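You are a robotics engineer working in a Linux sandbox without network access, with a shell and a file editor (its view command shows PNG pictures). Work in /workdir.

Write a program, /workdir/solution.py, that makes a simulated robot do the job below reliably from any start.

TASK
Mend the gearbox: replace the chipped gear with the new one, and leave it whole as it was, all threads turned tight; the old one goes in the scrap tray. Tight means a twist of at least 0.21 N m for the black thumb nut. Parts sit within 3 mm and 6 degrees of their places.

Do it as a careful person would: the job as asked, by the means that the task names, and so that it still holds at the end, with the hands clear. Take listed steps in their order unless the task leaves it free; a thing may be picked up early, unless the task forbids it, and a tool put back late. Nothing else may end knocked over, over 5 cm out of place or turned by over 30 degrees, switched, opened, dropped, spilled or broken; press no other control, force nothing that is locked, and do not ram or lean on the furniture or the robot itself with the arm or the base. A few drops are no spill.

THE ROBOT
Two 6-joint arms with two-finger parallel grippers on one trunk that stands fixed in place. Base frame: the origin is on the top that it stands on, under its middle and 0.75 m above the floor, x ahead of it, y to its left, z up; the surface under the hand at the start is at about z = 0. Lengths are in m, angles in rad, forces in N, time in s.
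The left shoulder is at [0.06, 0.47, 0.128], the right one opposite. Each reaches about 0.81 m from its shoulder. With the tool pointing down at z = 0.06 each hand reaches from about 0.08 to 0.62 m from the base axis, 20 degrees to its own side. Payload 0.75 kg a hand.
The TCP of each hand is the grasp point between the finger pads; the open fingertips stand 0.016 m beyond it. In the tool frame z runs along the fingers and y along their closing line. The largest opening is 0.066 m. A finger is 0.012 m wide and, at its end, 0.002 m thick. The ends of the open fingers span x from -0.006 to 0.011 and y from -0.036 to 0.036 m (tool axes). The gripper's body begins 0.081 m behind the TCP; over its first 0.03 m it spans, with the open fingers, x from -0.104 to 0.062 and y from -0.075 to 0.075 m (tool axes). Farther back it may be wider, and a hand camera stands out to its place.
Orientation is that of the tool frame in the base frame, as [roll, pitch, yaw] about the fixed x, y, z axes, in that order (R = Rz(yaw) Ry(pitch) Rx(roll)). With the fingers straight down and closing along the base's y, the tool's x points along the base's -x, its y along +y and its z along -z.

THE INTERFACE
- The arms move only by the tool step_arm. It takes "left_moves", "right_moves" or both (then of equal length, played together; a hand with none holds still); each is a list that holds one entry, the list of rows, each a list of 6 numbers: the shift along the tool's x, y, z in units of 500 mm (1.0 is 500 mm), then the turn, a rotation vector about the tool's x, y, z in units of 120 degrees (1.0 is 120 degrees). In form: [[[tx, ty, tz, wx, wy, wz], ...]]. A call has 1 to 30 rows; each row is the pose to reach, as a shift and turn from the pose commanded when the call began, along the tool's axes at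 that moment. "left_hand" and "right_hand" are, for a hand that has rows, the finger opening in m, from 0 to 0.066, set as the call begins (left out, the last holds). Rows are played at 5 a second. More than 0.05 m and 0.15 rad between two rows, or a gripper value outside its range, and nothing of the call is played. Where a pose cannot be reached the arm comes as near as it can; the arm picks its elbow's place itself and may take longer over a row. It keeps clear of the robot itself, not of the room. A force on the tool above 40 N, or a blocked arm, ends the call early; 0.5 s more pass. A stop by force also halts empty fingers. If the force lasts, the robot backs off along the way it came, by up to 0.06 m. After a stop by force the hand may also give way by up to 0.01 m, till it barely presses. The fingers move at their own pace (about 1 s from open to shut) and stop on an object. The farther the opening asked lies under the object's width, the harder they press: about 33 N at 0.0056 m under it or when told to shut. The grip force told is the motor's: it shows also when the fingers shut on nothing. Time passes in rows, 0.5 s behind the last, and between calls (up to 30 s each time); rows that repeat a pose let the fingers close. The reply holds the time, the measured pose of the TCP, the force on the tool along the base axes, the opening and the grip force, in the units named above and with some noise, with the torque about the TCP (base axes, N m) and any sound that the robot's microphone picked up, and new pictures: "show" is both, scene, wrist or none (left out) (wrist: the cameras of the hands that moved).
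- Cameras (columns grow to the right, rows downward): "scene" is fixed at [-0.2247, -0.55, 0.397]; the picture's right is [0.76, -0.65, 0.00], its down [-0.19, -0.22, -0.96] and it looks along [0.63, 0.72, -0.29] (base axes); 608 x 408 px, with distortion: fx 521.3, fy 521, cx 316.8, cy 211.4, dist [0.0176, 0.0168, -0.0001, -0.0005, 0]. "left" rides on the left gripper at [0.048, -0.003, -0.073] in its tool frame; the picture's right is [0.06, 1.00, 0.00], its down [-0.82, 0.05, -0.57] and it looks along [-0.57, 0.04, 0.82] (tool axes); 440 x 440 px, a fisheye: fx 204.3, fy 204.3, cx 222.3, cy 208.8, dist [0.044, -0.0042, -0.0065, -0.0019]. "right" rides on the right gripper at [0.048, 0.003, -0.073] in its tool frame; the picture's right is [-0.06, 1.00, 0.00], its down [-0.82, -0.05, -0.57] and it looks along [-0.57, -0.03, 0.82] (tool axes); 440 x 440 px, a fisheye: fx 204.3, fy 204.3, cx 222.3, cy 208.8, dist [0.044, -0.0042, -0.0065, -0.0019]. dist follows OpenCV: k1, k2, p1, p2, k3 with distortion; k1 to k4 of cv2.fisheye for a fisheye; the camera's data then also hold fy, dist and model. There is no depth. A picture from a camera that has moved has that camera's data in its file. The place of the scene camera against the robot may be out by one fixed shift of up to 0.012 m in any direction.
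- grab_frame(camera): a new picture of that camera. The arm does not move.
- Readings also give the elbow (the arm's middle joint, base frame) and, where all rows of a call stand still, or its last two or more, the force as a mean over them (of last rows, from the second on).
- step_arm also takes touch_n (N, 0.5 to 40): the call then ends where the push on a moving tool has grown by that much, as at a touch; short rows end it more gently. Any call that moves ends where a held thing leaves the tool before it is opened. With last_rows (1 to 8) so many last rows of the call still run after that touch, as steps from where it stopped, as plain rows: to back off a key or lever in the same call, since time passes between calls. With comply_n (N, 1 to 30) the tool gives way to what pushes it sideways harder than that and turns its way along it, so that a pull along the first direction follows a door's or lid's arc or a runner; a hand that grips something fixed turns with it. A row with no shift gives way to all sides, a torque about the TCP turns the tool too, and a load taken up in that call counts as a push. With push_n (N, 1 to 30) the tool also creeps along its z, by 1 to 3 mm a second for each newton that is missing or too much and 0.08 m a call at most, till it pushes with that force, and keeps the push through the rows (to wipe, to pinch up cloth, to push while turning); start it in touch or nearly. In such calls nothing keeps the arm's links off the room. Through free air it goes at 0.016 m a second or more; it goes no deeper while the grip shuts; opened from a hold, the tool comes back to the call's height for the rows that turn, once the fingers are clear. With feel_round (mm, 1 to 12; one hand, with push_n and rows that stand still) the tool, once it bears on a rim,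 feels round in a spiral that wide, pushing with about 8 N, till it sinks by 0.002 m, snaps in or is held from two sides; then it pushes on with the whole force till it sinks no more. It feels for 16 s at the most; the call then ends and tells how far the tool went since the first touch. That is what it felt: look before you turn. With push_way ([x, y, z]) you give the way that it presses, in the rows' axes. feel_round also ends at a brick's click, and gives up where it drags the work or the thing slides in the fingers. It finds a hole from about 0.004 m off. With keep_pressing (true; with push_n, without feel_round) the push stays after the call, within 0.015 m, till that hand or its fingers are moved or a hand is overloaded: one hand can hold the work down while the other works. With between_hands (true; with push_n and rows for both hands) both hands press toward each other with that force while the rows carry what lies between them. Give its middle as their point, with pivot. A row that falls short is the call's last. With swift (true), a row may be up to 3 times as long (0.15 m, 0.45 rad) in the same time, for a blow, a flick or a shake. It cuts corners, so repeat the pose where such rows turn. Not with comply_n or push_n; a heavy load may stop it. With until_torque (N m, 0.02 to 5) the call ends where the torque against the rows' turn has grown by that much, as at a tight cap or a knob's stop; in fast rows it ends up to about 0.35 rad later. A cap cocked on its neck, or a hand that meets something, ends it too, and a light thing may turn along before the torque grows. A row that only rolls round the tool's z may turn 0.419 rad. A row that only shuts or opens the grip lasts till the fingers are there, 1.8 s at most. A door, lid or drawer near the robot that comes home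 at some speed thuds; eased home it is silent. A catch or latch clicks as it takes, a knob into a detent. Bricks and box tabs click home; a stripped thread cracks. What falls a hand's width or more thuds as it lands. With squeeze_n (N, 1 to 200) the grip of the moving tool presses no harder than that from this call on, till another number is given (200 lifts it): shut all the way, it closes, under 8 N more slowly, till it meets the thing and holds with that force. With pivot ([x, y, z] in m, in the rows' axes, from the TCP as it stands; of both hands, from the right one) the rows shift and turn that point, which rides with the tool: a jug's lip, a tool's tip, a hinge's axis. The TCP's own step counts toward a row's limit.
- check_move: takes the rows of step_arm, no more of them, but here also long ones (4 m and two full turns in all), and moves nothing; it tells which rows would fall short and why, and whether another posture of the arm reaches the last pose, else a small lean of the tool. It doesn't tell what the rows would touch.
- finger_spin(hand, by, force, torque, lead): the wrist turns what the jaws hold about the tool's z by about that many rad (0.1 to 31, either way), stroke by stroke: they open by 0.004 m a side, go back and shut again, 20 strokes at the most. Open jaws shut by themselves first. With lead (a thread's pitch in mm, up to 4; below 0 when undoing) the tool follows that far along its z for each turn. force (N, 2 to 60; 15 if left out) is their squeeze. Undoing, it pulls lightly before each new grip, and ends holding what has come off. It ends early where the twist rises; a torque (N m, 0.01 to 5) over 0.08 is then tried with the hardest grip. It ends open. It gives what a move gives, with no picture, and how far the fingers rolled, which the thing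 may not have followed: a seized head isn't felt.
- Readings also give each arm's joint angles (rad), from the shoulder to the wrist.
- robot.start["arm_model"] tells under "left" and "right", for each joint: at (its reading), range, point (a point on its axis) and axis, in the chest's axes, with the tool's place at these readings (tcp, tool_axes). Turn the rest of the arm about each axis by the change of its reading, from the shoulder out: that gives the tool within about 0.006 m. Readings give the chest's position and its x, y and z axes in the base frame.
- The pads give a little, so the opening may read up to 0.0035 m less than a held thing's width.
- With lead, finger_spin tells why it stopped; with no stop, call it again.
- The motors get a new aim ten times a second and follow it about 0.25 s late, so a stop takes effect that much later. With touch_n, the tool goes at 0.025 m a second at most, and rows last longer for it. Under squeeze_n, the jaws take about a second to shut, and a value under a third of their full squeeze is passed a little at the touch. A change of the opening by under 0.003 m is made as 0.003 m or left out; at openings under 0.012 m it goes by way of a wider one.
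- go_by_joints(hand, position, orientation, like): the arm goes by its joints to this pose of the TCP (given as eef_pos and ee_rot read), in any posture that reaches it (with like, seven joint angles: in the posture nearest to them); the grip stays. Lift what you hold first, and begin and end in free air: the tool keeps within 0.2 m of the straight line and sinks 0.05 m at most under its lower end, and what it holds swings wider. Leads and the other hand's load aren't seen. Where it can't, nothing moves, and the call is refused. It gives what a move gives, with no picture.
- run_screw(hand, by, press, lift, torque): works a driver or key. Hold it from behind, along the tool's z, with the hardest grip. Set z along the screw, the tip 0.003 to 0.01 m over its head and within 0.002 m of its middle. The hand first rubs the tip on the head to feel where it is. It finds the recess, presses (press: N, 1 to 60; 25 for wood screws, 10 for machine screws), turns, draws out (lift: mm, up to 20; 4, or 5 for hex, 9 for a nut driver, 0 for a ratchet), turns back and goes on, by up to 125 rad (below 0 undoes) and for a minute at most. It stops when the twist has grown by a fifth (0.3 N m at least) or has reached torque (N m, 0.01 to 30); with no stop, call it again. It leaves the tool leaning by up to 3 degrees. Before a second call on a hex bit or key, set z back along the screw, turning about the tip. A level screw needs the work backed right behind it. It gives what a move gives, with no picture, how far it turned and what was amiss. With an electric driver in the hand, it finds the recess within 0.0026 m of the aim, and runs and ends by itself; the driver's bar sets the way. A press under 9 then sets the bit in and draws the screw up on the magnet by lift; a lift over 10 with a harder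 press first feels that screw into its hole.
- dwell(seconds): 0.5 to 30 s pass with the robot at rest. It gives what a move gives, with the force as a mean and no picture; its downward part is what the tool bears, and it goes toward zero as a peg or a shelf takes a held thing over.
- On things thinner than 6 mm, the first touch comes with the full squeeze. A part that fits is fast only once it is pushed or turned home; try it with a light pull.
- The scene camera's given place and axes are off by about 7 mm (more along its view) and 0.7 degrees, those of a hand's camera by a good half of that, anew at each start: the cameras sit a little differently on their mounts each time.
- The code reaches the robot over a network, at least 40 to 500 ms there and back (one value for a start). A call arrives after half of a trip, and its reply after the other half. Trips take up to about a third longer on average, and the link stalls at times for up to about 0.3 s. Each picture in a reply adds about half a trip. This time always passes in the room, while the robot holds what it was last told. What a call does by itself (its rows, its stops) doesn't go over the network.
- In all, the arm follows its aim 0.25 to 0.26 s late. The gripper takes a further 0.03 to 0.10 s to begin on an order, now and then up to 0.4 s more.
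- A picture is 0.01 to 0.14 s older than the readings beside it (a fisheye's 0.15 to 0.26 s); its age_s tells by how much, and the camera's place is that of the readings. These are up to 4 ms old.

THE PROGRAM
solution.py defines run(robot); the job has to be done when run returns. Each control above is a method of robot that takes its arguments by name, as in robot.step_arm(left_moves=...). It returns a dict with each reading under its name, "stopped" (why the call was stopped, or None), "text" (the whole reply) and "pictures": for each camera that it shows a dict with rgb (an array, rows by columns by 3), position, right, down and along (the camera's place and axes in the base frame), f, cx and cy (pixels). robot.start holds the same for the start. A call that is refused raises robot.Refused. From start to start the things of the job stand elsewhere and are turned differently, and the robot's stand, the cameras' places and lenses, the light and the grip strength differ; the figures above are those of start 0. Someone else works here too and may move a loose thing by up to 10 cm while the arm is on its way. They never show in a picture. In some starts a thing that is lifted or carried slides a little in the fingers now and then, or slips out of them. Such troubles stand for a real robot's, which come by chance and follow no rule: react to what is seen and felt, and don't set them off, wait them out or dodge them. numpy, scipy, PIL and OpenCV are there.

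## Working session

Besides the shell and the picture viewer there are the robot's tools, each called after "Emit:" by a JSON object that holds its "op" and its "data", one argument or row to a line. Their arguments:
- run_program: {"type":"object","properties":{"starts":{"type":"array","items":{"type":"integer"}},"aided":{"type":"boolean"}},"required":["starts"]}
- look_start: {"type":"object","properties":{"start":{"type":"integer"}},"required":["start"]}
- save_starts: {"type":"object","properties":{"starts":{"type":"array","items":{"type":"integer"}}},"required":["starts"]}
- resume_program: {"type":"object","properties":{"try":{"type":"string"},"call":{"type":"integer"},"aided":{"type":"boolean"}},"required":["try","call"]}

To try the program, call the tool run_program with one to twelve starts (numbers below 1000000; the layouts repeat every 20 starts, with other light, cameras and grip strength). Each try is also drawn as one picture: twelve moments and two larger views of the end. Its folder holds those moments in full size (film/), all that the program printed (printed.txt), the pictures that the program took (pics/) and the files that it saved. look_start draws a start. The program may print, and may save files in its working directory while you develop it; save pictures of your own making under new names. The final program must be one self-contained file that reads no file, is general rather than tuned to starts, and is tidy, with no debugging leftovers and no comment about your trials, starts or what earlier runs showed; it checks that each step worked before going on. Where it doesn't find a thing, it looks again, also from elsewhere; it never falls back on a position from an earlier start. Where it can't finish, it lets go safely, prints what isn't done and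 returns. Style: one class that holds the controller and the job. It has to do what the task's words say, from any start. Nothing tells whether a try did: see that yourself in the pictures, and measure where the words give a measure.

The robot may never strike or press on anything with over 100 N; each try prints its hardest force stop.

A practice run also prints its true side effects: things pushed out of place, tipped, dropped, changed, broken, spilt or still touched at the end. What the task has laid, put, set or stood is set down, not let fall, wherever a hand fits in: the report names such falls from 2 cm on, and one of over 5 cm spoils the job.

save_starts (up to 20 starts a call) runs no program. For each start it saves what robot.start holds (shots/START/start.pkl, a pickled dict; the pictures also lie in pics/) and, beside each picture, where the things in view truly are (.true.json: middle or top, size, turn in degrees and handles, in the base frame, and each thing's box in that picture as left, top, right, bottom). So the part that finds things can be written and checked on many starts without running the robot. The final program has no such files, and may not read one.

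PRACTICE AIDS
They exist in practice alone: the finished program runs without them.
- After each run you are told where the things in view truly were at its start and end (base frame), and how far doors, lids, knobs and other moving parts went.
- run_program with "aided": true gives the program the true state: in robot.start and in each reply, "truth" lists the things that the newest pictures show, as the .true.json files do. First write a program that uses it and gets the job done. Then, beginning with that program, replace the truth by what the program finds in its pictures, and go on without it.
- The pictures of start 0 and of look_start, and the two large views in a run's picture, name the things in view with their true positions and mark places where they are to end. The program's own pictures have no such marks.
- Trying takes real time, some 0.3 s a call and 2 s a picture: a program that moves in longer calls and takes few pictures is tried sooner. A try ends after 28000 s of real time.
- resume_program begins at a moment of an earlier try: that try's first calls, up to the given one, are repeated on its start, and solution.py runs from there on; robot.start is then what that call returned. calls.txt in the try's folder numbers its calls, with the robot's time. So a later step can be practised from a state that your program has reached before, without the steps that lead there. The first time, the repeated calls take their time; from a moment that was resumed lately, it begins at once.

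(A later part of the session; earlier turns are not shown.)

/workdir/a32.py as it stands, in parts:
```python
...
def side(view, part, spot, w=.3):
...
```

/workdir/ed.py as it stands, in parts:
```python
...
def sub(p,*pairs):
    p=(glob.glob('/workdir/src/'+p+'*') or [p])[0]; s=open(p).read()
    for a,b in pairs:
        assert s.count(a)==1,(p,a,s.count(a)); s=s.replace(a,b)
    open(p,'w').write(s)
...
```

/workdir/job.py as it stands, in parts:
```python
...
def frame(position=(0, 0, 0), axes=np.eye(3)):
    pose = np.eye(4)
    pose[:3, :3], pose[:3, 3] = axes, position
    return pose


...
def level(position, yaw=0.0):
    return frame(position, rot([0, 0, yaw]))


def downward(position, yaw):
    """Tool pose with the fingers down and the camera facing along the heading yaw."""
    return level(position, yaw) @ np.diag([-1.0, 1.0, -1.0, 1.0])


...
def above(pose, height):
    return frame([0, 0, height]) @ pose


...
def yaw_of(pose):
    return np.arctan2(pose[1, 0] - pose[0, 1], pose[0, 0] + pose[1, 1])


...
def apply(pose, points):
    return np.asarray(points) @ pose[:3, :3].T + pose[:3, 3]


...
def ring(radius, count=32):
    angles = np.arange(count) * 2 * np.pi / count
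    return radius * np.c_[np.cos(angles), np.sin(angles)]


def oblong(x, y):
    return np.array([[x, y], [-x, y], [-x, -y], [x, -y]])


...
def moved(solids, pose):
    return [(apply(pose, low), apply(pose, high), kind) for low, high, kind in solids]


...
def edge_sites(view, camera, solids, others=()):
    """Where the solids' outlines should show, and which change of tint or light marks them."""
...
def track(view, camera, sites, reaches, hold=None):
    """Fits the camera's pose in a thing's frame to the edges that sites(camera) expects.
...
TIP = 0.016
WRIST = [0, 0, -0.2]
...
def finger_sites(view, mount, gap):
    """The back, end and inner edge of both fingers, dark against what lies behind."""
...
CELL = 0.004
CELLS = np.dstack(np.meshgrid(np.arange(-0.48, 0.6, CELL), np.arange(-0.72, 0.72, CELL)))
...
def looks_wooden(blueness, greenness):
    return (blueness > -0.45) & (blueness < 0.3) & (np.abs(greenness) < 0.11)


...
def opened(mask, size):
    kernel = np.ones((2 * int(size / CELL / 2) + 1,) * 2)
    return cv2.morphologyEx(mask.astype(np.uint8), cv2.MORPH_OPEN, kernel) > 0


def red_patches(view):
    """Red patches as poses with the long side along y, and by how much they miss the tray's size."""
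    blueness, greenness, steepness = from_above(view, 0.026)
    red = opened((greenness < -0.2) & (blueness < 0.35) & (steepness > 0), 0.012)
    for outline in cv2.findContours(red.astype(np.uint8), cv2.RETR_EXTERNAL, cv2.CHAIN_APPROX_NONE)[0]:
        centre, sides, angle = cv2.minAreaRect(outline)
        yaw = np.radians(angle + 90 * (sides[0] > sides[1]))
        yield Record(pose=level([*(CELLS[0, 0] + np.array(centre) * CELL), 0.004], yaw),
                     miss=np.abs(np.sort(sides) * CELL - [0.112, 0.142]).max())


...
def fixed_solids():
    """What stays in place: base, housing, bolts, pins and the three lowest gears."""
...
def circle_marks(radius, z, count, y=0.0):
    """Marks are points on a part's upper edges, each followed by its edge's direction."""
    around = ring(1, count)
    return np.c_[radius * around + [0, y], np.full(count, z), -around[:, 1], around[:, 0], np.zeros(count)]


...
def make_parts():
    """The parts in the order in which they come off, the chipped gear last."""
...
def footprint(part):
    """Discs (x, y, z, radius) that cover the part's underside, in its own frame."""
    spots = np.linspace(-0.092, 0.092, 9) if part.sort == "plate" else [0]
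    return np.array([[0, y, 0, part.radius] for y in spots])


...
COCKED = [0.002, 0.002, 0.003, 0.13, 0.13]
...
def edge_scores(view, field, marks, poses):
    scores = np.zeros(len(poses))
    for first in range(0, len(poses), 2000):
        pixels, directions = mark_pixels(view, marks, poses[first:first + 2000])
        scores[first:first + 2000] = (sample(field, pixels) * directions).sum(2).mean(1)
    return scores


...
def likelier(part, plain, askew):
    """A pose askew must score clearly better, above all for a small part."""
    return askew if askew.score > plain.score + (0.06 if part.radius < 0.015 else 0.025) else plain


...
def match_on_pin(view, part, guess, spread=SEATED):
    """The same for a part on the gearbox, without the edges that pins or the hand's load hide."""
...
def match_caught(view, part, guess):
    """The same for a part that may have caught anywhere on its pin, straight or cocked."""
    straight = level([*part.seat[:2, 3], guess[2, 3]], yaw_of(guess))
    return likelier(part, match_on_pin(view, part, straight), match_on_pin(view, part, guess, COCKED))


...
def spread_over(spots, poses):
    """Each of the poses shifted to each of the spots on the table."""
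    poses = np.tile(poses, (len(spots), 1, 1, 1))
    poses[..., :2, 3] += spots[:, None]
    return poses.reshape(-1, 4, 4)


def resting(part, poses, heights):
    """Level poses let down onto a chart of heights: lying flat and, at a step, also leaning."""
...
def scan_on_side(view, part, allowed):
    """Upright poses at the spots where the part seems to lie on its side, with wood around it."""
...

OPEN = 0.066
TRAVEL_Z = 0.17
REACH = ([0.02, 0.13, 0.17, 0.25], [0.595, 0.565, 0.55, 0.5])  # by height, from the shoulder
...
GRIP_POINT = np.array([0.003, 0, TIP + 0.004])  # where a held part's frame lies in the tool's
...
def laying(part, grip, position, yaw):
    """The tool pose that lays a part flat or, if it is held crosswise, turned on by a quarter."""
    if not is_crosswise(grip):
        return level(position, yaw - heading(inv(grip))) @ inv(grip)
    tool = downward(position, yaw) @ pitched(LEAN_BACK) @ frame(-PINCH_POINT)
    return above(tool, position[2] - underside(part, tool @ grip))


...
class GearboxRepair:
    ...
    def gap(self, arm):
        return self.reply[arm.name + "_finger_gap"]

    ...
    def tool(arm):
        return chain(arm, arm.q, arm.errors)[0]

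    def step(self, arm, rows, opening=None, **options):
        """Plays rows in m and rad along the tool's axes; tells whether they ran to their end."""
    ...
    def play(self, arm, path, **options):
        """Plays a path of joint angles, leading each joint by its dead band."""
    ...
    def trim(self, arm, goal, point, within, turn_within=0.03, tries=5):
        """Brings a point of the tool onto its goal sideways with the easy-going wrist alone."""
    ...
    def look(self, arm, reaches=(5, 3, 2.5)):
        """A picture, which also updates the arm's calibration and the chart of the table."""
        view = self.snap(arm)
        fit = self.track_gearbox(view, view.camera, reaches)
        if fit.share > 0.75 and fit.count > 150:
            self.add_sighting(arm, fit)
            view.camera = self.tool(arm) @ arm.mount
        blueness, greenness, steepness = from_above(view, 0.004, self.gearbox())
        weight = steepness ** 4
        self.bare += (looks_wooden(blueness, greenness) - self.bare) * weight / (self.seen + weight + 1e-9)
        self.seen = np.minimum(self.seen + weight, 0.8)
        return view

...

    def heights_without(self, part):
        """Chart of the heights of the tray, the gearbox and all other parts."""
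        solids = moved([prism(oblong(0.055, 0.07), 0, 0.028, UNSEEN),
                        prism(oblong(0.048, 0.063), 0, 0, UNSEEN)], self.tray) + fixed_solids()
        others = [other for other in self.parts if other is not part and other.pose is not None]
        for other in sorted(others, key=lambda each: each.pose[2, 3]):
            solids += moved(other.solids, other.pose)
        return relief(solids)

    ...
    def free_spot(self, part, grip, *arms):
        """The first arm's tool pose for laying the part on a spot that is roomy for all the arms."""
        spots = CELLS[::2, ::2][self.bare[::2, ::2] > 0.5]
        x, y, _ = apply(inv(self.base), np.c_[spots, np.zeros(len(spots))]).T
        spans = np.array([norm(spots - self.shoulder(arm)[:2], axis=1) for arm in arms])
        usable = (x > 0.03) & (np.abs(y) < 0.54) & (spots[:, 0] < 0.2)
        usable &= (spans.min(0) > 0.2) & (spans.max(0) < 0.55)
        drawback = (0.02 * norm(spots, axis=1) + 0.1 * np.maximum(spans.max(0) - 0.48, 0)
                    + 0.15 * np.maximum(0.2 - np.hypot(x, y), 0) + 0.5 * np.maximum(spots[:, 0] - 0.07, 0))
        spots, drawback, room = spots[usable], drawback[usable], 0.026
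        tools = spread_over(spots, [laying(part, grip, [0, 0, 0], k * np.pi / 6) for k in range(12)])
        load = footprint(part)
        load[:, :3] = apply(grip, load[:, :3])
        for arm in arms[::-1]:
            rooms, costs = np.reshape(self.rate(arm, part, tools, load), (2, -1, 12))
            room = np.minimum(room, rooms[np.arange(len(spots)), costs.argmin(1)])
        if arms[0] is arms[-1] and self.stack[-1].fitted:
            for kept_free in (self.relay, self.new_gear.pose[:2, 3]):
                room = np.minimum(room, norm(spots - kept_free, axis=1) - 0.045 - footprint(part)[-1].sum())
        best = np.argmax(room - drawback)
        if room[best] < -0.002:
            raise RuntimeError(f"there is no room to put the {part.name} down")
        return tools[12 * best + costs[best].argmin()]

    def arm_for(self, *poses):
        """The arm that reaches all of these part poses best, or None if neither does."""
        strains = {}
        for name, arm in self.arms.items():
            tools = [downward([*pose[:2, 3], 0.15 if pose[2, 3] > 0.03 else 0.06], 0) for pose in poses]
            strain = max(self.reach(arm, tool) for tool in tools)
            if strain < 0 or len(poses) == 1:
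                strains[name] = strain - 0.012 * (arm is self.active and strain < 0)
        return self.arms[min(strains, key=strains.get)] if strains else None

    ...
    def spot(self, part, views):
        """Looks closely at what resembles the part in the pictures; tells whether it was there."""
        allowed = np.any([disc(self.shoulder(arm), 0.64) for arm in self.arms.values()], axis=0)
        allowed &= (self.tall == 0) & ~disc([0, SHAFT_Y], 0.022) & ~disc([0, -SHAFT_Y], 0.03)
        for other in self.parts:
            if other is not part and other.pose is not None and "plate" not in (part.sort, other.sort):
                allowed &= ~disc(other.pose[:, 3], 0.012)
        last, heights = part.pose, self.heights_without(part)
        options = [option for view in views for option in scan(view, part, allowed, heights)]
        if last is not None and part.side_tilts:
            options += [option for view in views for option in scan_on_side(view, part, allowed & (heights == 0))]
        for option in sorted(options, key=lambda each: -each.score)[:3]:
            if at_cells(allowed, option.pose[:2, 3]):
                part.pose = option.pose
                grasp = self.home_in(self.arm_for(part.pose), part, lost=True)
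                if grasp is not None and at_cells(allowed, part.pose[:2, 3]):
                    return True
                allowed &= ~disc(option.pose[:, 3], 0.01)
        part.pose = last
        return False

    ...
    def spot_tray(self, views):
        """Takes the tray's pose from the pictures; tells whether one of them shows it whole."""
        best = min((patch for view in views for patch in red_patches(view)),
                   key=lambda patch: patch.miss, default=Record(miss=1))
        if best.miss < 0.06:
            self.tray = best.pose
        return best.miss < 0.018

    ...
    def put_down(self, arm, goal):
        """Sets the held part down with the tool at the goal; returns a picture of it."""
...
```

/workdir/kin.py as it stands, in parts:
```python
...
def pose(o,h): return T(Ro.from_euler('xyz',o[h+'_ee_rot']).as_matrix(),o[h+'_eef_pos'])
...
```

```bash
cd /workdir && sed -n 1320,1700p job.py
```

```text
            if near_pin and self.on_its_pin(part, views[0]) or self.spot(part, views):
                return
        raise RuntimeError(f"the {part.name} is nowhere to be seen")

    def spot_tray(self, views):
        """Takes the tray's pose from the pictures; tells whether one of them shows it whole."""
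        best = min((patch for view in views for patch in red_patches(view)),
                   key=lambda patch: patch.miss, default=Record(miss=1))
        if best.miss < 0.06:
            self.tray = best.pose
        return best.miss < 0.018

    def search_tray(self):
        last = np.array([0, -0.25, 0]) if self.tray is None else self.tray[:3, 3]
        if not any(self.spot_tray(views) for views in self.views_around(last)):
            raise RuntimeError("the scrap tray is nowhere to be seen")

    def measure_grip(self, arm):
        """Sees how the held part really lies in the fingers; returns the picture."""
        view, tool, part = self.look(arm), self.tool(arm), arm.held
        if is_crosswise(arm.grip):
            return view
        found = likelier(part, *(match(view, part, tool @ arm.grip, spread, tool[:3, :3])
                                 for spread in (HELD, HELD_ASKEW)))
        if found.score < 0.7 * part.least_score:
            raise RuntimeError(f"the {part.name} does not show in the fingers")
        part.pose, arm.grip = found.pose, inv(tool) @ found.pose
        return view

    # ------------------------------------------------------------ handling parts

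    def foot(self, arm):
        """Height of the held part's underside."""
        return (self.tool(arm) @ arm.grip)[2, 3]

    def home_in(self, arm, part, lost=False):
        """Hovers over a part until it is seen right under the fingers; gives the grasp, or None."""
        goal = self.grasp_pose(arm, part)
        for attempt in range(4):
            self.travel(arm, self.hover_pose(part, goal), 0.001, opening=OPEN)
            if part.fitted:
                found = match_on_pin(self.look(arm), part, part.pose)
            elif over_pin(part):
                found = match_caught(self.look(arm), part, part.pose)
            else:
                floor = at_cells(self.heights_without(part), part.pose[:2, 3])
                match_loose = match_any_way if lost or is_fallen(part.pose) else match_lying
                found = match_loose(self.look(arm), part, part.pose, floor)
            if found.score > part.least_score:
                part.pose = found.pose
            elif not part.fitted:
                break
            if over_pin(part):
                part.pose[2, 3] = max(part.pose[2, 3], part.seat[2, 3])
            last, goal = goal, self.grasp_pose(arm, part, goal if attempt else None)
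            if norm(difference(goal, last)[:3]) < 0.008 and norm(difference(goal, last)[3:]) < 0.33:
                return goal
        return None

    def lower_onto(self, arm, part, offset=0.0):
        """Lowers the open fingers round a part."""
        goal = self.home_in(arm, part)
        if goal is None:
            raise RuntimeError(f"the {part.name} is not where it was")
        goal = goal @ frame([offset, 0, 0])
        self.move(arm, goal @ frame([0, 0, -0.02]), 0.006, opening=opening_for(part))
        self.trim(arm, goal @ frame([0, 0, -0.02]), GRIP_POINT, 0.002)
        for _ in range(3):
            if self.move(arm, goal @ frame([0, 0, -0.007]), 0.004):
                self.move(arm, above(goal, 0.0005), 0.003)
            if (self.tool(arm) - goal)[2, 3] < 0.006:
                self.trim(arm, goal, GRIP_POINT, 0.0012)
            miss = (self.tool(arm) - goal)[:3] @ np.r_[GRIP_POINT, 1]
            if norm(miss[:2]) < 0.002 and abs(miss[2]) < 0.0027:
                return
        if norm(miss) > 0.004:
            self.snags += [apply(self.tool(arm), [0, side * self.gap(arm) / 2, TIP]) for side in (-1, 1)]
            raise RuntimeError(f"the fingers do not get down round the {part.name}")

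    def lift(self, arm, part):
        """Lifts the part that the fingers have shut on."""
        if not self.grips(arm, part):
            raise RuntimeError(f"the fingers missed the {part.name}")
        if part.fitted and part.teeth:
            part.seat = level(part.seat[:3, 3], yaw_of(part.pose))
        arm.held, arm.grip, part.fitted = part, inv(self.tool(arm)) @ part.pose, False
        arm.grip[1, 3] = 0
        self.rise(arm, 0.16 if part.pose[2, 3] > 0.03 else 0.06)
        self.measure_grip(arm)

    def pick(self, arm, part):
        if part.sort == "nut" and norm((part.pose - part.seat)[:3, 3]) < THREAD_LENGTH + 0.002:
            self.unscrew(arm, part)
        else:
            self.lower_onto(arm, part)
            self.set_fingers(arm, 0, squeeze_n=200)
        self.lift(arm, part)

    def sink(self, arm, z, force):
        """Lets the held part down under a light push; tells whether it got to the height z."""
        for _ in range(6):
            before = self.foot(arm)
            self.press(arm, force, np.zeros(int(np.clip((before - z) / 0.002 + 4, 5, 30))))
            if self.foot(arm) < z + 0.002 or self.foot(arm) > before - 0.0007:
                break
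        return self.foot(arm) < z + 0.002

    def let_go(self, arm, part):
        """Eases off, opens the fingers and backs away; returns a picture of the part."""
        if arm.held:
            arm.held, part.pose = None, self.tool(arm) @ arm.grip
            self.step(arm, [[0, 0, -0.003, 0, 0, 0]])
        self.step(arm, [[0, 0, -0.002, 0, 0, 0]] * 4, 2 * part.radius + 0.013)
        self.rise(arm, self.tool(arm)[2, 3] + 0.04)
        self.set_fingers(arm, OPEN)
        return self.look(arm)

    def put_down(self, arm, goal):
        """Sets the held part down with the tool at the goal; returns a picture of it."""
        part, position = arm.held, (goal @ arm.grip)[:3, 3]
        floor = underside(part, goal @ arm.grip)
        self.travel(arm, above(goal, 0.045))
        self.measure_grip(arm)
        self.move(arm, above(goal, floor - underside(part, goal @ arm.grip) + 0.01), 0.005)
        self.sink(arm, position[2] - 0.001, 4)
        if self.foot(arm) > position[2] + 0.008:
            self.bare[disc(position, 0.04)] = 0
            raise RuntimeError(f"something lies where the {part.name} was to go")
        view = self.let_go(arm, part)
        found = match_lying(view, part, part.pose, floor)
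        if is_crosswise(arm.grip) or found.score < part.least_score:
            self.search(part)
        else:
            part.pose = found.pose
        return view

    def seat_pose(self, arm):
        """The tool pose that puts the held part in its seat, turned as it was."""
        part = arm.held
        yaw = -arm.side * np.pi / 2
        if part.sort == "nut":
            yaw = self.bearing(arm, part.seat[:3, 3]) + SWING - 0.1
        turn = yaw_of(inv(part.seat) @ downward([0, 0, 0], yaw) @ arm.grip)
        if part.teeth or part.sort == "plate":
            turn -= wrap(turn, 2 * np.pi / (part.teeth or 2))
        return part.seat @ level([0, 0, 0], turn) @ inv(arm.grip)

    def mesh(self, gear, view):
        """Turns a gear's seat so that its teeth fit between those of its mate, if that is on."""
        for mate in self.parts:
            if gear.teeth and mate.teeth and mate.fitted and mate.seat[2, 3] == gear.seat[2, 3]:
                found = match_on_pin(view, mate, mate.pose)
                if found.score > mate.least_score:
                    mate.pose = found.pose
                way = np.sign(mate.seat[1, 3]) * np.pi / 2
                phase = way - (np.pi + mate.teeth * (way + yaw_of(mate.pose))) / gear.teeth
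                gear.seat = level(gear.seat[:3, 3], phase)

    def slip_on(self, arm):
        """Slips the held part over its shaft or stud and down to where it comes to rest."""
        part = arm.held
        seat, clear = part.seat[2, 3], part.pin_top - part.seat[2, 3]
        rest = seat + THREAD_LENGTH * (part.sort == "nut")
        self.travel(arm, above(self.seat_pose(arm), clear + 0.016))
        for attempt in range(4):
            self.mesh(part, self.measure_grip(arm))
            goal = self.seat_pose(arm)
            if not is_square(arm.grip):
                raise RuntimeError(f"the {part.name} has slid in the fingers")
            self.move(arm, above(goal, clear + 0.008), 0.003)
            self.trim(arm, goal, arm.grip[:3, 3], 0.0005, 0.004 if part.sort == "plate" else 0.015, 8)
            entered = self.sink(arm, max(rest, part.pin_top - 0.01), 3)
            if not entered and attempt:
                self.press(arm, 4, np.zeros(5), feel_round=3)
                entered = self.foot(arm) < part.pin_top - 0.003
            if entered and not self.sink(arm, rest, 6) and part.teeth:
                self.press(arm, 8, 3.5 / part.teeth * np.sin(np.linspace(0, 4 * np.pi, 29)))
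                self.sink(arm, rest, 10)
            if self.foot(arm) < rest + 0.002:
                return
            self.rise(arm, goal[2, 3] + clear + 0.024)
        raise RuntimeError(f"the {part.name} does not go on")

    # ------------------------------------------------------------ the thumb nuts

    @staticmethod
    def wrist(arm):
        """The wrist's roll, growing in the way that tightens."""
        return arm.q[5] * np.sign(arm.axes[5] @ arm.tool[:3, 2])

    def roll(self, arm, angle, opening=None, pace=0.38, **options):
        """Sets the fingers, then rolls the wrist alone; returns how far it went."""
        count, start = int(abs(angle) / pace) + 1, self.wrist(arm)
        rows = [[0, 0, 0, 0, 0, angle * k / count] for k in range(opening is None, count + 1)]
        self.step(arm, rows, opening, **options)
        return self.wrist(arm) - start

    def regrip(self, arm, nut, way):
        """Opens the fingers, winds the wrist back and centres it on the nut again."""
        self.roll(arm, -way * SWING - self.wrist(arm), 2 * nut.radius + 0.011)
        height = (nut.pose[2, 3] + NUT_Z) / 2 + TIP + 0.003
        goal = downward([*nut.seat[:2, 3], height], heading(self.tool(arm)))
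        if norm(self.tool(arm)[:2, 2]) > 0.03:
            self.move(arm, goal)
        for _ in range(4):
            high = self.tool(arm)[2, 3] - goal[2, 3]
            if abs(high) > 0.0025:
                self.step(arm, [[0, 0, high, 0, 0, 0]])
        self.trim(arm, goal, np.zeros(3), 0.0012)

    def stroke(self, arm, nut, way, **options):
        """Turns the nut as far as the wrist goes; way 1 tightens."""
        self.regrip(arm, nut, way)
        turned = self.roll(arm, 2 * way * SWING, 0, **options)
        if not self.reply["stopped"] and not self.grips(arm, nut):
            raise RuntimeError(f"the fingers missed the {nut.name}")
        nut.pose = above(nut.pose, -turned * THREAD_PITCH / (2 * np.pi))
        nut.pose[2, 3] = np.clip(nut.pose[2, 3], NUT_Z, NUT_Z + THREAD_LENGTH)

    def unscrew(self, arm, nut):
        """Turns the nut off its thread; ends with the fingers shut on it."""
        self.lower_onto(arm, nut, GRIP_POINT[0])
        self.step(arm, [[0, 0, -0.003, 0, 0, 0]])
        nut.pose, nut.fitted = nut.seat, False
        for count in range(1, 24):
            self.stroke(arm, nut, -1, squeeze_n=200)
            if count * SWING / np.pi > THREAD_LENGTH / THREAD_PITCH + 1:
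                pose = self.tool(arm)
                self.move(arm, above(pose, 0.006), 0.002)
                if self.tool(arm)[2, 3] > pose[2, 3] + 0.0025:
                    nut.pose = self.tool(arm) @ inv(pose) @ nut.pose
                    return
        raise RuntimeError(f"the {nut.name} does not come off")

    def tighten(self, arm, nut):
        """Turns the nut on in small steps with the hardest grip; tells whether it is tight."""
        self.regrip(arm, nut, 1)
        self.set_fingers(arm, 0, squeeze_n=200)
        twists = [0.0]
        while len(twists) < 20 and max(twists) < TWIST_AIM and max(twists[:-5], default=0) < 0.2:
            self.step(arm, [[0, 0, 0, 0, 0, 0.07]] * 3)
            twists.append(self.reply[arm.name + "_ft_torque"][2])
        return max(twists) > TWIST_LEAST

    def screw_down(self, arm, nut):
        """Starts the held nut on its thread, runs it down, and tightens it twice over."""
        self.press(arm, 3, np.linspace(0, SWING - self.wrist(arm), 28)[1:])
        arm.held, nut.pose = None, above(nut.seat, THREAD_LENGTH - THREAD_PITCH / 2)
        for _ in range(20):
            self.stroke(arm, nut, 1, squeeze_n=20, until_torque=0.12)
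            if self.reply["stopped"] and self.tighten(arm, nut) and self.tighten(arm, nut):
                if nut.pose[2, 3] > NUT_Z + 0.002:
                    raise RuntimeError(f"the {nut.name} jams on its thread")
                return
        raise RuntimeError(f"the {nut.name} does not get tight")

    # ------------------------------------------------------------ the job

    def get_ready(self):
        views = []
        for name in ("right", "left"):
            self.calibrate(self.arms[name])
            views += self.survey(self.arms[name])
        self.chart_tall_things()
        if not self.spot_tray(views):
            self.search_tray()
        if not self.spot(self.new_gear, views):
            self.search(self.new_gear)
        self.relay = self.free_spot(self.stack[-1], downward(GRIP_POINT, 0), *self.arms.values())[:2, 3]

    def park(self, arm, *takers):
        self.put_down(arm, self.free_spot(arm.held, arm.grip, arm, *takers))

    def fetch(self, part, destination):
        """Gets a part squarely into a hand that reaches its destination, if need be via the table."""
        direct = self.arm_for(part.pose, destination)
        arm, taker = direct or self.arm_for(part.pose), direct or self.arm_for(destination)
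        self.pick(arm, part)
        if arm is not taker or not is_square(arm.grip):
            self.park(arm, taker)
            self.pick(taker, part)
        return taker

    def take_off(self, part):
        if part.pose[2, 3] > 0.008:
            arm = self.arm_for(part.pose)
            self.pick(arm, part)
            self.park(arm)

    def in_tray(self, part):
        return (np.abs(apply(inv(self.tray), part.pose[:3, 3])) < [0.03, 0.045, 0.004]).all()

    def scrap(self, part):
        if not self.in_tray(part):
            arm = self.fetch(part, self.tray)
            self.search_tray()
            bearing = self.bearing(arm, self.tray[:3, 3])
            yaw = bearing + wrap(yaw_of(self.tray) - bearing, np.pi)
            if not self.spot_tray([self.put_down(arm, laying(part, arm.grip, self.tray[:3, 3], yaw))]):
                self.search_tray()
        if not self.in_tray(part):
            raise RuntimeError(f"the {part.name} missed the tray")

    def put_on(self, part):
        if part.sort == "nut" or norm((part.pose - part.seat)[:3, 3]) > 0.0015:
            arm = self.fetch(part, part.seat)
            self.slip_on(arm)
            if part.sort == "nut":
                self.screw_down(arm, part)
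            found = match_on_pin(self.let_go(arm, part), part, part.seat)
            if found.score < part.least_score:
                raise RuntimeError(f"the {part.name} does not show in its seat")
            part.pose = found.pose
        part.fitted = True

    def recover(self, part):
        """After a mishap, gets the part to lie upright in a known place, and the hand empty."""
        arm = self.active
        if arm.held:
            self.rise(arm, 0.16)
            self.park(arm)
        else:
            self.set_fingers(arm, max(self.gap(arm), 2 * part.radius + 0.014), squeeze_n=200)
            self.rise(arm, 0.16)
            self.search(part)
        for _ in range(6):
            if not is_fallen(part.pose):
                return
            arm = self.arm_for(part.pose)
            self.pick(arm, part)
            self.park(arm)
        raise RuntimeError(f"the {part.name} does not come upright")

    def steps(self):
        *others, chipped = self.stack
        return ([(self.take_off, part) for part in others] + [(self.scrap, chipped)]
                + [(self.put_on, part) for part in [self.new_gear] + others[::-1]])

    def carry_out(self, step, part):
        for tries_left in range(RETRIES, -1, -1):
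            try:
                if tries_left < RETRIES:
                    self.recover(part)
                return step(part)
            except (RuntimeError, self.robot.Refused) as mishap:
                if not tries_left:
                    raise
                print(f"Trying again: {mishap}.")

    def give_up(self):
        """Sets down what is held, on a free spot or else where it is, and takes the hand away."""
        arm = self.active
        with suppress(RuntimeError, self.robot.Refused):
            if arm.held:
                self.recover(arm.held)
        with suppress(RuntimeError, self.robot.Refused):
            if arm.held:
                self.sink(arm, 0, 4)
        with suppress(RuntimeError, self.robot.Refused):
            arm.held = None
            self.set_fingers(arm, self.gap(arm) + 0.014, squeeze_n=200)
            self.rise(arm, 0.16)
            self.rest(arm)

    def mend(self):
        steps = self.steps()
        try:
            self.get_ready()
            while steps:
                self.carry_out(*steps[0])
                del steps[0]
            self.rest(self.active)
            print("The gearbox is mended.")
        except (RuntimeError, self.robot.Refused) as mishap:
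            print(f"Stopped: {mishap}. Not done:",
                  ", ".join(f"{step.__name__.replace('_', ' ')} the {part.name}" for step, part in steps))
            self.give_up()


def run(robot):
    GearboxRepair(robot).mend()
```

```bash
cd /workdir && cp job.py job_v5.py && rm -rf src_v5 && cp -r src src_v5 && awk 'length>104 {print FILENAME": "FNR": "length}' src/*.py && python3 - <<'E'
import ast,re,collections
src=open('/workdir/job.py').read()
t=ast.parse(src)
names=collections.Counter(re.findall(r'[A-Za-z_][A-Za-z_0-9]*',src))
for n in ast.walk(t):
    if isinstance(n,ast.FunctionDef):
        if names[n.name]<2: print('unused def',n.name)
        stores={x.id for x in ast.walk(n) if isinstance(x,ast.Name) and isinstance(x.ctx,ast.Store)}
        loads={x.id for x in ast.walk(n) if isinstance(x,ast.Name) and isinstance(x.ctx,ast.Load)}
        args={a.arg for a in n.args.args}
        for s in (stores|args)-loads-{'_','self'}: print('unused local',n.name,s)
for n in t.body:
    if isinstance(n,ast.Assign):
        for x in ast.walk(n):
            if isinstance(x,ast.Name) and isinstance(x.ctx,ast.Store) and names[x.id]<2: print('unused const',x.id)
E
cat ed.py; cat dev.py; cat faults.py; cat ev.sh
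```

```text
src/30_parts.py: 35: 107
src/30_parts.py: 330: 106
src/30_parts.py: 352: 111
src/50_control.py: 209: 106
src/55_calibration.py: 16: 105
src/55_calibration.py: 31: 107
src/60_planning.py: 68: 107
src/60_planning.py: 78: 108
src/65_finding.py: 13: 114
src/70_handling.py: 48: 105
src/80_job.py: 120: 106
unused def run
unused def __init__
import glob
def sub(p,*pairs):
    p=(glob.glob('/workdir/src/'+p+'*') or [p])[0]; s=open(p).read()
    for a,b in pairs:
        assert s.count(a)==1,(p,a,s.count(a)); s=s.replace(a,b)
    open(p,'w').write(s)
def redef(p,name,text):
    """replace a whole def"""
    import re
    p=(glob.glob('/workdir/src/'+p+'*') or [p])[0]; L=open(p).read().split('\n')
    i=[k for k,l in enumerate(L) if re.match(r'\s*def '+name+r'\(',l)]; assert len(i)==1,(name,i); i=i[0]
    ind=len(L[i])-len(L[i].lstrip()); j=i+1
    while j<len(L) and (not L[j].strip() or len(L[j])-len(L[j].lstrip())>ind): j+=1
    while not L[j-1].strip(): j-=1
    L[i:j]=text.strip('\n').split('\n') if text else []
    if not text: del L[i]
    open(p,'w').write('\n'.join(L))
"""debug harness: logs calls, checkpoints state"""
import pickle,glob,os,time,traceback,job
from job import *
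np.set_printoptions(precision=1,suppress=True,linewidth=200)
class Spy:
    def __init__(s,r): s.r=r; s.start=r.start; s.Refused=r.Refused; s.log=[]; s.f=open('log.txt','w',buffering=1)
    def __getattr__(s,n):
        def f(**k):
            o=getattr(s.r,n)(**k); s.log.append((n,k,{a:b for a,b in o.items() if a!='pictures'}))
            if 'truth' in o: s.truth=o['truth']
            if o.get('stopped') or n in('finger_spin','check_move') or 'sound' in o['text'] or 'feel_round' in k:
                print('   !!',len(s.log),n,o.get('stopped'),'|'.join(l for l in o['text'].split('\n') if not l.startswith(('left_','right_','chest','left joints','right joints','clock','stop'))),file=s.f)
            return o
        return f
class Dev(GearboxRepair):
    def __init__(s,robot,state=None):
        s.views_=[]; spy=Spy(robot); s.n0=0
        if state:
            s.robot=spy; s.reply=robot.start; s.__dict__.update(pickle.load(open(state,'rb'))); s.read_joints()
            for p,f in zip(s.parts,make_parts()+[make_gear('new gear',25,-1,1),make_gear('fixed gear',19,1,1)]): vars(p).update({k:v for k,v in vars(f).items() if k not in('pose','fitted')})
        else:
            super().__init__(spy)
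            if 'truth' in robot.start: s.g=np.array([t for t in robot.start['truth'] if t['name']=='end plate'][0]['centre'])*[1,1,0]; spy.truth=robot.start['truth']
    def say(s,*a): print(s.n0+len(s.robot.log),round(s.reply['clock']),*a,file=s.robot.f)
    def mark(s,name):
        d={k:v for k,v in s.__dict__.items() if k not in('robot','reply','views_') and not callable(v)}; d['n0']=s.n0+len(s.robot.log)
        pickle.dump(d,open(f"state_{d['n0']}.pkl",'wb')); s.say('=== MARK',name)
    def snap(s,arm):
        v=super().snap(arm)
        s.views_.append(dict(rgb=v.rgb.astype(np.uint8),n=s.n0+len(s.robot.log),arm=arm.name,camera=v.camera,mount=arm.mount,gap=s.gap(arm),focal=v.focal,centre=v.centre,dist=v.dist,held=arm.held and arm.held.name,grip=arm.grip,parts=[(p.name,p.pose,p.fitted) for p in s.parts],truth=s.robot.__dict__.get('truth'),stand=arm.stand,q=arm.q,g=s.__dict__.get('g')))
        v.id=len(s.views_)-1; v.arm=arm.name
        return v
    def track_gearbox(s,view,c,r):
        fit=super().track_gearbox(view,c,r); tip=apply(inv(s.arms[view.arm].mount),[0,0,TIP])
        s.say('  sight',view.id,view.arm,round(fit.share,2),fit.count,(apply(fit.camera,tip)-apply(c,tip))*1e3)
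        return fit
    def look(s,arm,*a):
        v=super().look(arm,*a); s.views_[v.id]['camera']=v.camera; return v
    def where(s,arm,tag='',goal=None):
        t=s.tool(arm); r=s.reply; h=arm.name
        s.say(tag,'tip',apply(t,[0,0,TIP])*1e3,'lean',np.degrees(t[:2,2]),'yaw',round(np.degrees(heading(t)),1),'gap',round(s.gap(arm)*1e3,1),r[h+'_grasp_force'],'F',r[h+'_wrist_force'],r[h+'_ft_torque'])
    def true(s,name):
        for t in s.robot.truth:
            if t['name']==name and 'centre' in t: s.say('     TRUE',name,(np.array(t['centre'])-s.g)*1e3,t['yaw'],t['tilt'])
    def close(s):
        pickle.dump(s.views_,open('views.pkl','wb')); pickle.dump(s.robot.log,open('log.pkl','wb'))

    def tr(s,part,pose):
        nm='black thumb nut' if 'nut' in part.name else part.name.replace('left ','').replace('right ','')
        c=apply(pose,[0,0,.0125 if 'hub' in nm else part.height/2])
        T=[t for t in s.robot.__dict__.get('truth') or [] if t['name']==nm and 'centre' in t]
        if not T or 'g' not in s.__dict__: return ''
        t=min(T,key=lambda t:norm(np.array(t['centre'])-s.g-c))
        return f"err {(c-np.array(t['centre'])+s.g)*1e3} tilt {t['tilt']} yaw {t['yaw']}"
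    def carry_out(s,step,part):
        s.mark(f'{step.__name__} {part.name}'); return super().carry_out(step,part)
    def go(s,first=0,last=99):
        for k,(step,part) in enumerate(s.steps()):
            if first<=k<=last: s.k=k; s.carry_out(step,part)
def _wrap(name):
    def f(s,*a,**k):
        try: r=getattr(GearboxRepair,name)(s,*a,**k)
        except RuntimeError as e:
            if not hasattr(e,'told'): e.told=1; s.where(s.active,f'XXX {name}: {e}')
            raise
        if name in LOUD: s.where(s.active,name+(f'={r:.2f}' if isinstance(r,(float,bool,np.bool_)) else ''))
        return r
    f.__name__=name; setattr(Dev,name,f)
LOUD={'lower_onto','sink','stroke','tighten'}
for _n in LOUD|{'take_off','put_on','scrap','recover'}: _wrap(_n)
_match=job.match; CUR=[]
def _m(view,part,guess,*sp,**k):
    f=_match(view,part,guess,*sp,**k)
    if CUR and (norm((view.camera-guess)[:3,3])<.2 or f.score>.3):
        s=CUR[0]; a=s.arms[view.arm]; g=inv(s.tool(a))@f.pose
        s.say('  match',view.id,part.name[:12],'%.2f'%f.score,'at',f.pose[:3,3]*1e3,'d',(f.pose-guess)[:3,3]*1e3,'tilt',np.degrees(f.pose[:2,2]),'yaw %.1f'%np.degrees(yaw_of(f.pose)),*(('grip',g[:3,3]*1e3) if a.held is part else ()),s.tr(part,f.pose))
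    return f
job.match=_m
def session(robot,body,state=None):
    if isinstance(state,dict): n=int(os.getcwd().split('start')[-1].split('_')[0]); state='/workdir/runs/%s_start%d/state_%d.pkl'%(state[n][0],n,state[n][1])
    s=Dev(robot,state); CUR[:]=[s]; s.start_no=int(os.getcwd().split('start')[-1].split('_')[0])
    try: body(s)
    except Exception: s.say(traceback.format_exc()); print('EXC',traceback.format_exc()[-150:])
    finally: s.mark('end'); s.close()
_side=job.match_on_side
def _s(view,part,spot):
    f=_side(view,part,spot)
    if CUR and f.score>.3: s=CUR[0]; s.say('  side',view.id,part.name[:12],'%.2f'%f.score,'at',f.pose[:3,3]*1e3,'axis',f.pose[:3,2],s.tr(part,f.pose))
    return f
job.match_on_side=_s
"""dev only: lets go of parts in mid-carry to exercise the recovery"""
from dev import *
def inject(s,rate=.3,sorts=('gear','collar','plate')):
    rng=np.random.default_rng(s.start_no); play=s.play; done=set()
    def f(arm,path,**o):
        p=arm.held
        if p and p.sort in sorts and len(path)>8 and (s.k,) not in done:
            P=np.array([chain(arm,q,arm.errors)[0][:3,3] for q in path]); high=np.flatnonzero(P[:-3,2]>.1)
            if norm(P[-1,:2]-P[0,:2])>.05 and len(high):
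                done.add((s.k,))
                if rng.random()<rate:
                    k=rng.choice(high); play(arm,path[:k+1]); s.say('XXX RELEASE',p.name,P[k]*1e3)
                    play(arm,path[k+1:k+3],opening=max(s.gap(arm),2*p.radius)+.006); return play(arm,path[k+3:])
        return play(arm,path,**o)
    s.play=f; carry=s.carry_out; s.k=0
    def c(step,part): s.k+=1; return carry(step,part)
    s.carry_out=c; s.mend()
for d in $(ls -d /workdir/runs/$1*); do echo "== $(basename $d) $(tail -1 $d/log.txt | cut -c1-12) sinkfail $(grep -c 'sink=0' $d/log.txt) tight $(grep tighten= $d/log.txt | sed 's/.*tighten=\([01]\).*, \(.*\)]/\1:\2/' | tr '\n' ' ')"; sed 's/  */ /g; s/\[ /[/g' $d/log.txt | grep -E "XXX|!!|Error|File" | grep -v "torque grew" | sed 's/; the commanded.*//; s/(the readings.*//' | cut -c1-${2:-130}; done
```

```bash
cd /workdir && awk 'length>100 {print FILENAME":"FNR":"$0}' src/*.py | sed 's#src/##'
```

```text
20_vision.py:206:    return np.vstack([sides, sides * [1, -1, 1, 1], [0.045, 0, -0.07, 0.02], [-0.05, 0, -0.085, 0.028],
20_vision.py:313:    """Red patches as poses with the long side along y, and by how much they miss the tray's size."""
20_vision.py:316:    for outline in cv2.findContours(red.astype(np.uint8), cv2.RETR_EXTERNAL, cv2.CHAIN_APPROX_NONE)[0]:
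20_vision.py:331:        zones = [(outside > low) & (outside <= high) for low, high in ((-1, 0), (-0.02, 0), (0, 0.025))]
30_parts.py:35:    return np.c_[radius * around + [0, y], np.full(count, z), -around[:, 1], around[:, 0], np.zeros(count)]
30_parts.py:46:    It has under_marks if it matters which way is up, and side_tilts at which it can lie on its side.
30_parts.py:212:    return Record(pose=pose[0], score=edge_scores(view, field, part.marks, pose)[0] / max(shown, 0.6))
30_parts.py:249:    return likelier(part, match_on_pin(view, part, straight), match_on_pin(view, part, guess, COCKED))
30_parts.py:330:    allowed, shapes = allowed & (steepness > 0.68), [level([x, y, 0]) for x, y in oblong(1, 1) * CELL / 4]
30_parts.py:333:        shapes = [level([0, 0, 0], yaw_of(part.pose) + turn) for turn in np.arange(-1.56, 1.57, 0.04)]
30_parts.py:339:        found.score = (found.score + edge_scores(view, field, part.far_marks, found.pose[None])[0]) / 2
30_parts.py:348:    middle, around = (cv2.GaussianBlur(odd, (0, 0), size * part.radius / CELL) for size in (0.4, 1.2))
30_parts.py:352:            yield Record(pose=frame(apply(found.pose, [0, 0, part.height / 2]) * [1, 1, 0]), score=found.score)
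50_control.py:209:            if self.play(arm, path, **options) and (slack or norm((self.tool(arm) - stop)[:3, 3]) < 0.02):
55_calibration.py:16:        return sum((moved(part.solids, part.seat) for part in self.parts if part.fitted), fixed_solids())
55_calibration.py:20:        return track(view, camera, lambda c: edge_sites(view, c, solids, moved(view.load, c)), reaches)
55_calibration.py:31:        self.bare += (looks_wooden(blueness, greenness) - self.bare) * weight / (self.seen + weight + 1e-9)
55_calibration.py:55:            fits += [track(view, frame(shift) @ arm.mount, lambda mount: finger_sites(view, mount, gap),
60_planning.py:26:        """The same with the tall things, with what is not bare wood, and with what the fingers met."""
60_planning.py:61:        """The first arm's tool pose for laying the part on a spot that is roomy for all the arms."""
60_planning.py:68:                    + 0.15 * np.maximum(0.2 - np.hypot(x, y), 0) + 0.5 * np.maximum(spots[:, 0] - 0.07, 0))
60_planning.py:70:        tools = spread_over(spots, [laying(part, grip, [0, 0, 0], k * np.pi / 6) for k in range(12)])
60_planning.py:78:                room = np.minimum(room, norm(spots - kept_free, axis=1) - 0.045 - footprint(part)[-1].sum())
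60_planning.py:88:            tools = [downward([*pose[:2, 3], 0.15 if pose[2, 3] > 0.03 else 0.06], 0) for pose in poses]
65_finding.py:8:            if other is not part and other.pose is not None and "plate" not in (part.sort, other.sort):
65_finding.py:13:            options += [option for view in views for option in scan_on_side(view, part, allowed & (heights == 0))]
70_handling.py:48:            self.snags += [apply(self.tool(arm), [0, side * self.gap(arm) / 2, TIP]) for side in (-1, 1)]
70_handling.py:142:            self.trim(arm, goal, arm.grip[:3, 3], 0.0005, 0.004 if part.sort == "plate" else 0.015, 8)
80_job.py:13:        self.relay = self.free_spot(self.stack[-1], downward(GRIP_POINT, 0), *self.arms.values())[:2, 3]
80_job.py:19:        """Gets a part squarely into a hand that reaches its destination, if need be via the table."""
80_job.py:43:            if not self.spot_tray([self.put_down(arm, laying(part, arm.grip, self.tray[:3, 3], yaw))]):
80_job.py:120:                  ", ".join(f"{step.__name__.replace('_', ' ')} the {part.name}" for step, part in steps))
```

```bash
cd /workdir && cat > e6.py <<'E'
from ed import *
sub('20',
('''    return np.vstack([sides, sides * [1, -1, 1, 1], [0.045, 0, -0.07, 0.02], [-0.05, 0, -0.085, 0.028],
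                      [-0.085, 0, -0.085, 0.028], [-0.08, 0, -0.115, 0.028], [*WRIST, 0.055]])''',
'''    middle = [[0.045, 0, -0.07, 0.02], [-0.05, 0, -0.085, 0.028], [-0.085, 0, -0.085, 0.028],
              [-0.08, 0, -0.115, 0.028], [*WRIST, 0.055]]
    return np.vstack([sides, sides * [1, -1, 1, 1], middle])'''),
('''"""Red patches as poses with the long side along y, and by how much they miss the tray's size."""''',
 '''"""Red patches: their poses, long side along y, and by how much they miss the tray's size."""'''),
('''    red = opened((greenness < -0.2) & (blueness < 0.35) & (steepness > 0), 0.012)
    for outline in cv2.findContours(red.astype(np.uint8), cv2.RETR_EXTERNAL, cv2.CHAIN_APPROX_NONE)[0]:''',
'''    red = opened((greenness < -0.2) & (blueness < 0.35) & (steepness > 0), 0.012).astype(np.uint8)
    for outline in cv2.findContours(red, cv2.RETR_EXTERNAL, cv2.CHAIN_APPROX_NONE)[0]:'''),
('''        zones = [(outside > low) & (outside <= high) for low, high in ((-1, 0), (-0.02, 0), (0, 0.025))]''',
'''        zones = [outside <= 0, (outside > -0.02) & (outside <= 0), (outside > 0) & (outside < 0.025)]'''))
sub('20',('''        zones = [outside <= 0, (outside > -0.02) & (outside <= 0), (outside > 0) & (outside < 0.025)]''',
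'''        inside = outside <= 0
        zones = [inside, inside & (outside > -0.02), ~inside & (outside <= 0.025)]'''))
sub('30',
('''    around = ring(1, count)
    return np.c_[radius * around + [0, y], np.full(count, z), -around[:, 1], around[:, 0], np.zeros(count)]''',
'''    outward = np.c_[ring(1, count), np.zeros(count)]
    return np.c_[radius * outward + [0, y, z], np.cross([0, 0, 1], outward)]'''),
('''    It has under_marks if it matters which way is up, and side_tilts at which it can lie on its side.''',
'''    It has under_marks if it matters which way is up; at its side_tilts it can lie on its side.'''),
('''    return Record(pose=pose[0], score=edge_scores(view, field, part.marks, pose)[0] / max(shown, 0.6))''',
'''    score = edge_scores(view, field, part.marks, pose)[0]
    return Record(pose=pose[0], score=score / max(shown, 0.6))'''),
('''    straight = level([*part.seat[:2, 3], guess[2, 3]], yaw_of(guess))
    return likelier(part, match_on_pin(view, part, straight), match_on_pin(view, part, guess, COCKED))''',
'''    straight = match_on_pin(view, part, level([*part.seat[:2, 3], guess[2, 3]], yaw_of(guess)))
    return likelier(part, straight, match_on_pin(view, part, guess, COCKED))'''),
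('''    allowed, shapes = allowed & (steepness > 0.68), [level([x, y, 0]) for x, y in oblong(1, 1) * CELL / 4]''',
'''    allowed = allowed & (steepness > 0.68)
    shapes = [level([x, y, 0.001]) for x, y in oblong(1, 1) * CELL / 4]'''),
('''        shapes = [level([0, 0, 0], yaw_of(part.pose) + turn) for turn in np.arange(-1.56, 1.57, 0.04)]
    poses = resting(part, spread_over(CELLS[allowed], above(np.array(shapes), 0.001)), heights)''',
'''        shapes = [level([0, 0, 0.001], yaw_of(part.pose) + 0.04 * k) for k in range(-39, 40)]
    poses = resting(part, spread_over(CELLS[allowed], shapes), heights)'''),
('''        found.score = (found.score + edge_scores(view, field, part.far_marks, found.pose[None])[0]) / 2''',
'''        coarse = edge_scores(view, field, part.far_marks, found.pose[None])[0]
        found.score = (found.score + coarse) / 2'''),
('''    middle, around = (cv2.GaussianBlur(odd, (0, 0), size * part.radius / CELL) for size in (0.4, 1.2))''',
'''    middle, around = (cv2.GaussianBlur(odd, (0, 0), k * part.radius / CELL) for k in (0.4, 1.2))'''),
('''            yield Record(pose=frame(apply(found.pose, [0, 0, part.height / 2]) * [1, 1, 0]), score=found.score)''',
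'''            x, y, _ = apply(found.pose, [0, 0, part.height / 2])
            yield Record(pose=frame([x, y, 0]), score=found.score)'''))
sub('50',
('''            if self.play(arm, path, **options) and (slack or norm((self.tool(arm) - stop)[:3, 3]) < 0.02):''',
'''            ran = self.play(arm, path, **options)
            if ran and (slack or norm((self.tool(arm) - stop)[:3, 3]) < 0.02):'''),
('''OPEN = 0.066
''','''# ---------------------------------------------------------------- the controller

OPEN = 0.066
'''))
sub('55',
('''        return sum((moved(part.solids, part.seat) for part in self.parts if part.fitted), fixed_solids())''',
'''        fitted = [moved(part.solids, part.seat) for part in self.parts if part.fitted]
        return sum(fitted, fixed_solids())'''),
('''        return track(view, camera, lambda c: edge_sites(view, c, solids, moved(view.load, c)), reaches)''',
'''        return track(view, camera,
                     lambda pose: edge_sites(view, pose, solids, moved(view.load, pose)), reaches)'''),
('''        weight = steepness ** 4
        self.bare += (looks_wooden(blueness, greenness) - self.bare) * weight / (self.seen + weight + 1e-9)''',
'''        wooden, weight = looks_wooden(blueness, greenness), steepness ** 4
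        self.bare += (wooden - self.bare) * weight / (self.seen + weight + 1e-9)'''),
('''            fits += [track(view, frame(shift) @ arm.mount, lambda mount: finger_sites(view, mount, gap),''',
'''            fits += [track(view, frame(shift) @ arm.mount, lambda at: finger_sites(view, at, gap),'''))
sub('60',
('''"""The same with the tall things, with what is not bare wood, and with what the fingers met."""''',
 '''"""The same with the tall things, what is not bare wood, and what the fingers have met."""'''),
('''"""The first arm's tool pose for laying the part on a spot that is roomy for all the arms."""''',
 '''"""The first arm's tool pose for laying the part where there is room for all the arms."""'''),
('''                    + 0.15 * np.maximum(0.2 - np.hypot(x, y), 0) + 0.5 * np.maximum(spots[:, 0] - 0.07, 0))''',
'''                    + 0.15 * np.maximum(0.2 - np.hypot(x, y), 0)
                    + 0.5 * np.maximum(spots[:, 0] - 0.07, 0))'''),
('''        tools = spread_over(spots, [laying(part, grip, [0, 0, 0], k * np.pi / 6) for k in range(12)])''',
'''        yaws = np.arange(12) * np.pi / 6
        tools = spread_over(spots, [laying(part, grip, [0, 0, 0], yaw) for yaw in yaws])'''),
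('(2, -1, 12))','(2, -1, len(yaws)))'),
('tools[12 * best','tools[len(yaws) * best'),
('''            for kept_free in (self.relay, self.new_gear.pose[:2, 3]):
                room = np.minimum(room, norm(spots - kept_free, axis=1) - 0.045 - footprint(part)[-1].sum())''',
'''            margin = 0.045 + footprint(part)[-1].sum()
            for kept_free in (self.relay, self.new_gear.pose):
                room = np.minimum(room, norm(spots - kept_free[:2, 3], axis=1) - margin)'''),
('''        strains = {}
        for name, arm in self.arms.items():
            tools = [downward([*pose[:2, 3], 0.15 if pose[2, 3] > 0.03 else 0.06], 0) for pose in poses]
''','''        tools = [downward([*pose[:2, 3], 0.15 if pose[2, 3] > 0.03 else 0.06], 0) for pose in poses]
        strains = {}
        for name, arm in self.arms.items():
'''))
sub('65',
('''        for other in self.parts:
            if other is not part and other.pose is not None and "plate" not in (part.sort, other.sort):''',
'''        for other in self.others(part):
            if "plate" not in (part.sort, other.sort):'''),
('''            options += [option for view in views for option in scan_on_side(view, part, allowed & (heights == 0))]''',
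'''            table = allowed & (heights == 0)
            options += [option for view in views for option in scan_on_side(view, part, table)]'''))
sub('60',
('''    def heights_without(self, part):''','''    def others(self, part):
        return [other for other in self.parts if other is not part and other.pose is not None]

    def heights_without(self, part):'''),
('''        others = [other for other in self.parts if other is not part and other.pose is not None]
        for other in sorted(others, key''','''        for other in sorted(self.others(part), key'''))
sub('70',
('''            self.snags += [apply(self.tool(arm), [0, side * self.gap(arm) / 2, TIP]) for side in (-1, 1)]''',
'''            tips = [[0, side * self.gap(arm) / 2, TIP] for side in (-1, 1)]
            self.snags.extend(apply(self.tool(arm), tips))'''),
('''            self.trim(arm, goal, arm.grip[:3, 3], 0.0005, 0.004 if part.sort == "plate" else 0.015, 8)''',
'''            turn_within = 0.004 if part.sort == "plate" else 0.015
            self.trim(arm, goal, arm.grip[:3, 3], 0.0005, turn_within, tries=8)'''))
sub('80',
('''        self.relay = self.free_spot(self.stack[-1], downward(GRIP_POINT, 0), *self.arms.values())[:2, 3]''',
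'''        self.relay = self.free_spot(self.stack[-1], downward(GRIP_POINT, 0), *self.arms.values())'''),
('''"""Gets a part squarely into a hand that reaches its destination, if need be via the table."""''',
 '''"""Gets a part squarely into a hand that reaches its destination, maybe via the table."""'''),
('''            if not self.spot_tray([self.put_down(arm, laying(part, arm.grip, self.tray[:3, 3], yaw))]):''',
'''            view = self.put_down(arm, laying(part, arm.grip, self.tray[:3, 3], yaw))
            if not self.spot_tray([view]):'''),
('''            print(f"Stopped: {mishap}. Not done:",
                  ", ".join(f"{step.__name__.replace('_', ' ')} the {part.name}" for step, part in steps))''',
'''            left = [f"{step.__name__.replace('_', ' ')} the {part.name}" for step, part in steps]
            print(f"Stopped: {mishap}. Not done: {', '.join(left) or 'take the hands clear'}.")'''))
E
python3 e6.py && ./build.sh && awk 'length>100 {print FILENAME":"FNR":"$0}' job.py; python3 -c "import job"; grep -n "relay" job.py; sed -n '/^# -* the controller/,+4p' job.py; grep -n -B4 '^# -* the controller' job.py; cat build.sh; cat solution.py
```

```text
917:        self.base = self.tall = self.tray = self.relay = None
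1270:            for kept_free in (self.relay, self.new_gear.pose):
1607:        self.relay = self.free_spot(self.stack[-1], downward(GRIP_POINT, 0), *self.arms.values())
# ---------------------------------------------------------------- the controller

OPEN = 0.066
TRAVEL_Z = 0.17
REACH = ([0.02, 0.13, 0.17, 0.25], [0.595, 0.565, 0.55, 0.5])  # by height, from the shoulder
835-            x, y, _ = apply(found.pose, [0, 0, part.height / 2])
836-            yield Record(pose=frame([x, y, 0]), score=found.score)
837-
838-
839:# ---------------------------------------------------------------- the controller
cd /workdir; cat src/*.py > job.py; python3 -c "import job"
import sys; sys.path.insert(0,'/workdir')
from tumble import *
job.RETRIES=2
def run(robot): session(robot,trial)
```

```bash
cd /workdir && python3 - <<'E'
import job, job_v5, numpy as np
for a,b in zip(job.make_parts(),job_v5.make_parts()):
    assert np.allclose(a.marks,b.marks) and np.allclose(a.far_marks,b.far_marks)
    assert a.under_marks is None or np.allclose(a.under_marks,b.under_marks)
print('marks equal')
E
cp job.py solution.py && cp job.py job_v6.py && diff job_v5.py job.py | grep -c '^>'
```

```text
marks equal
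65
```

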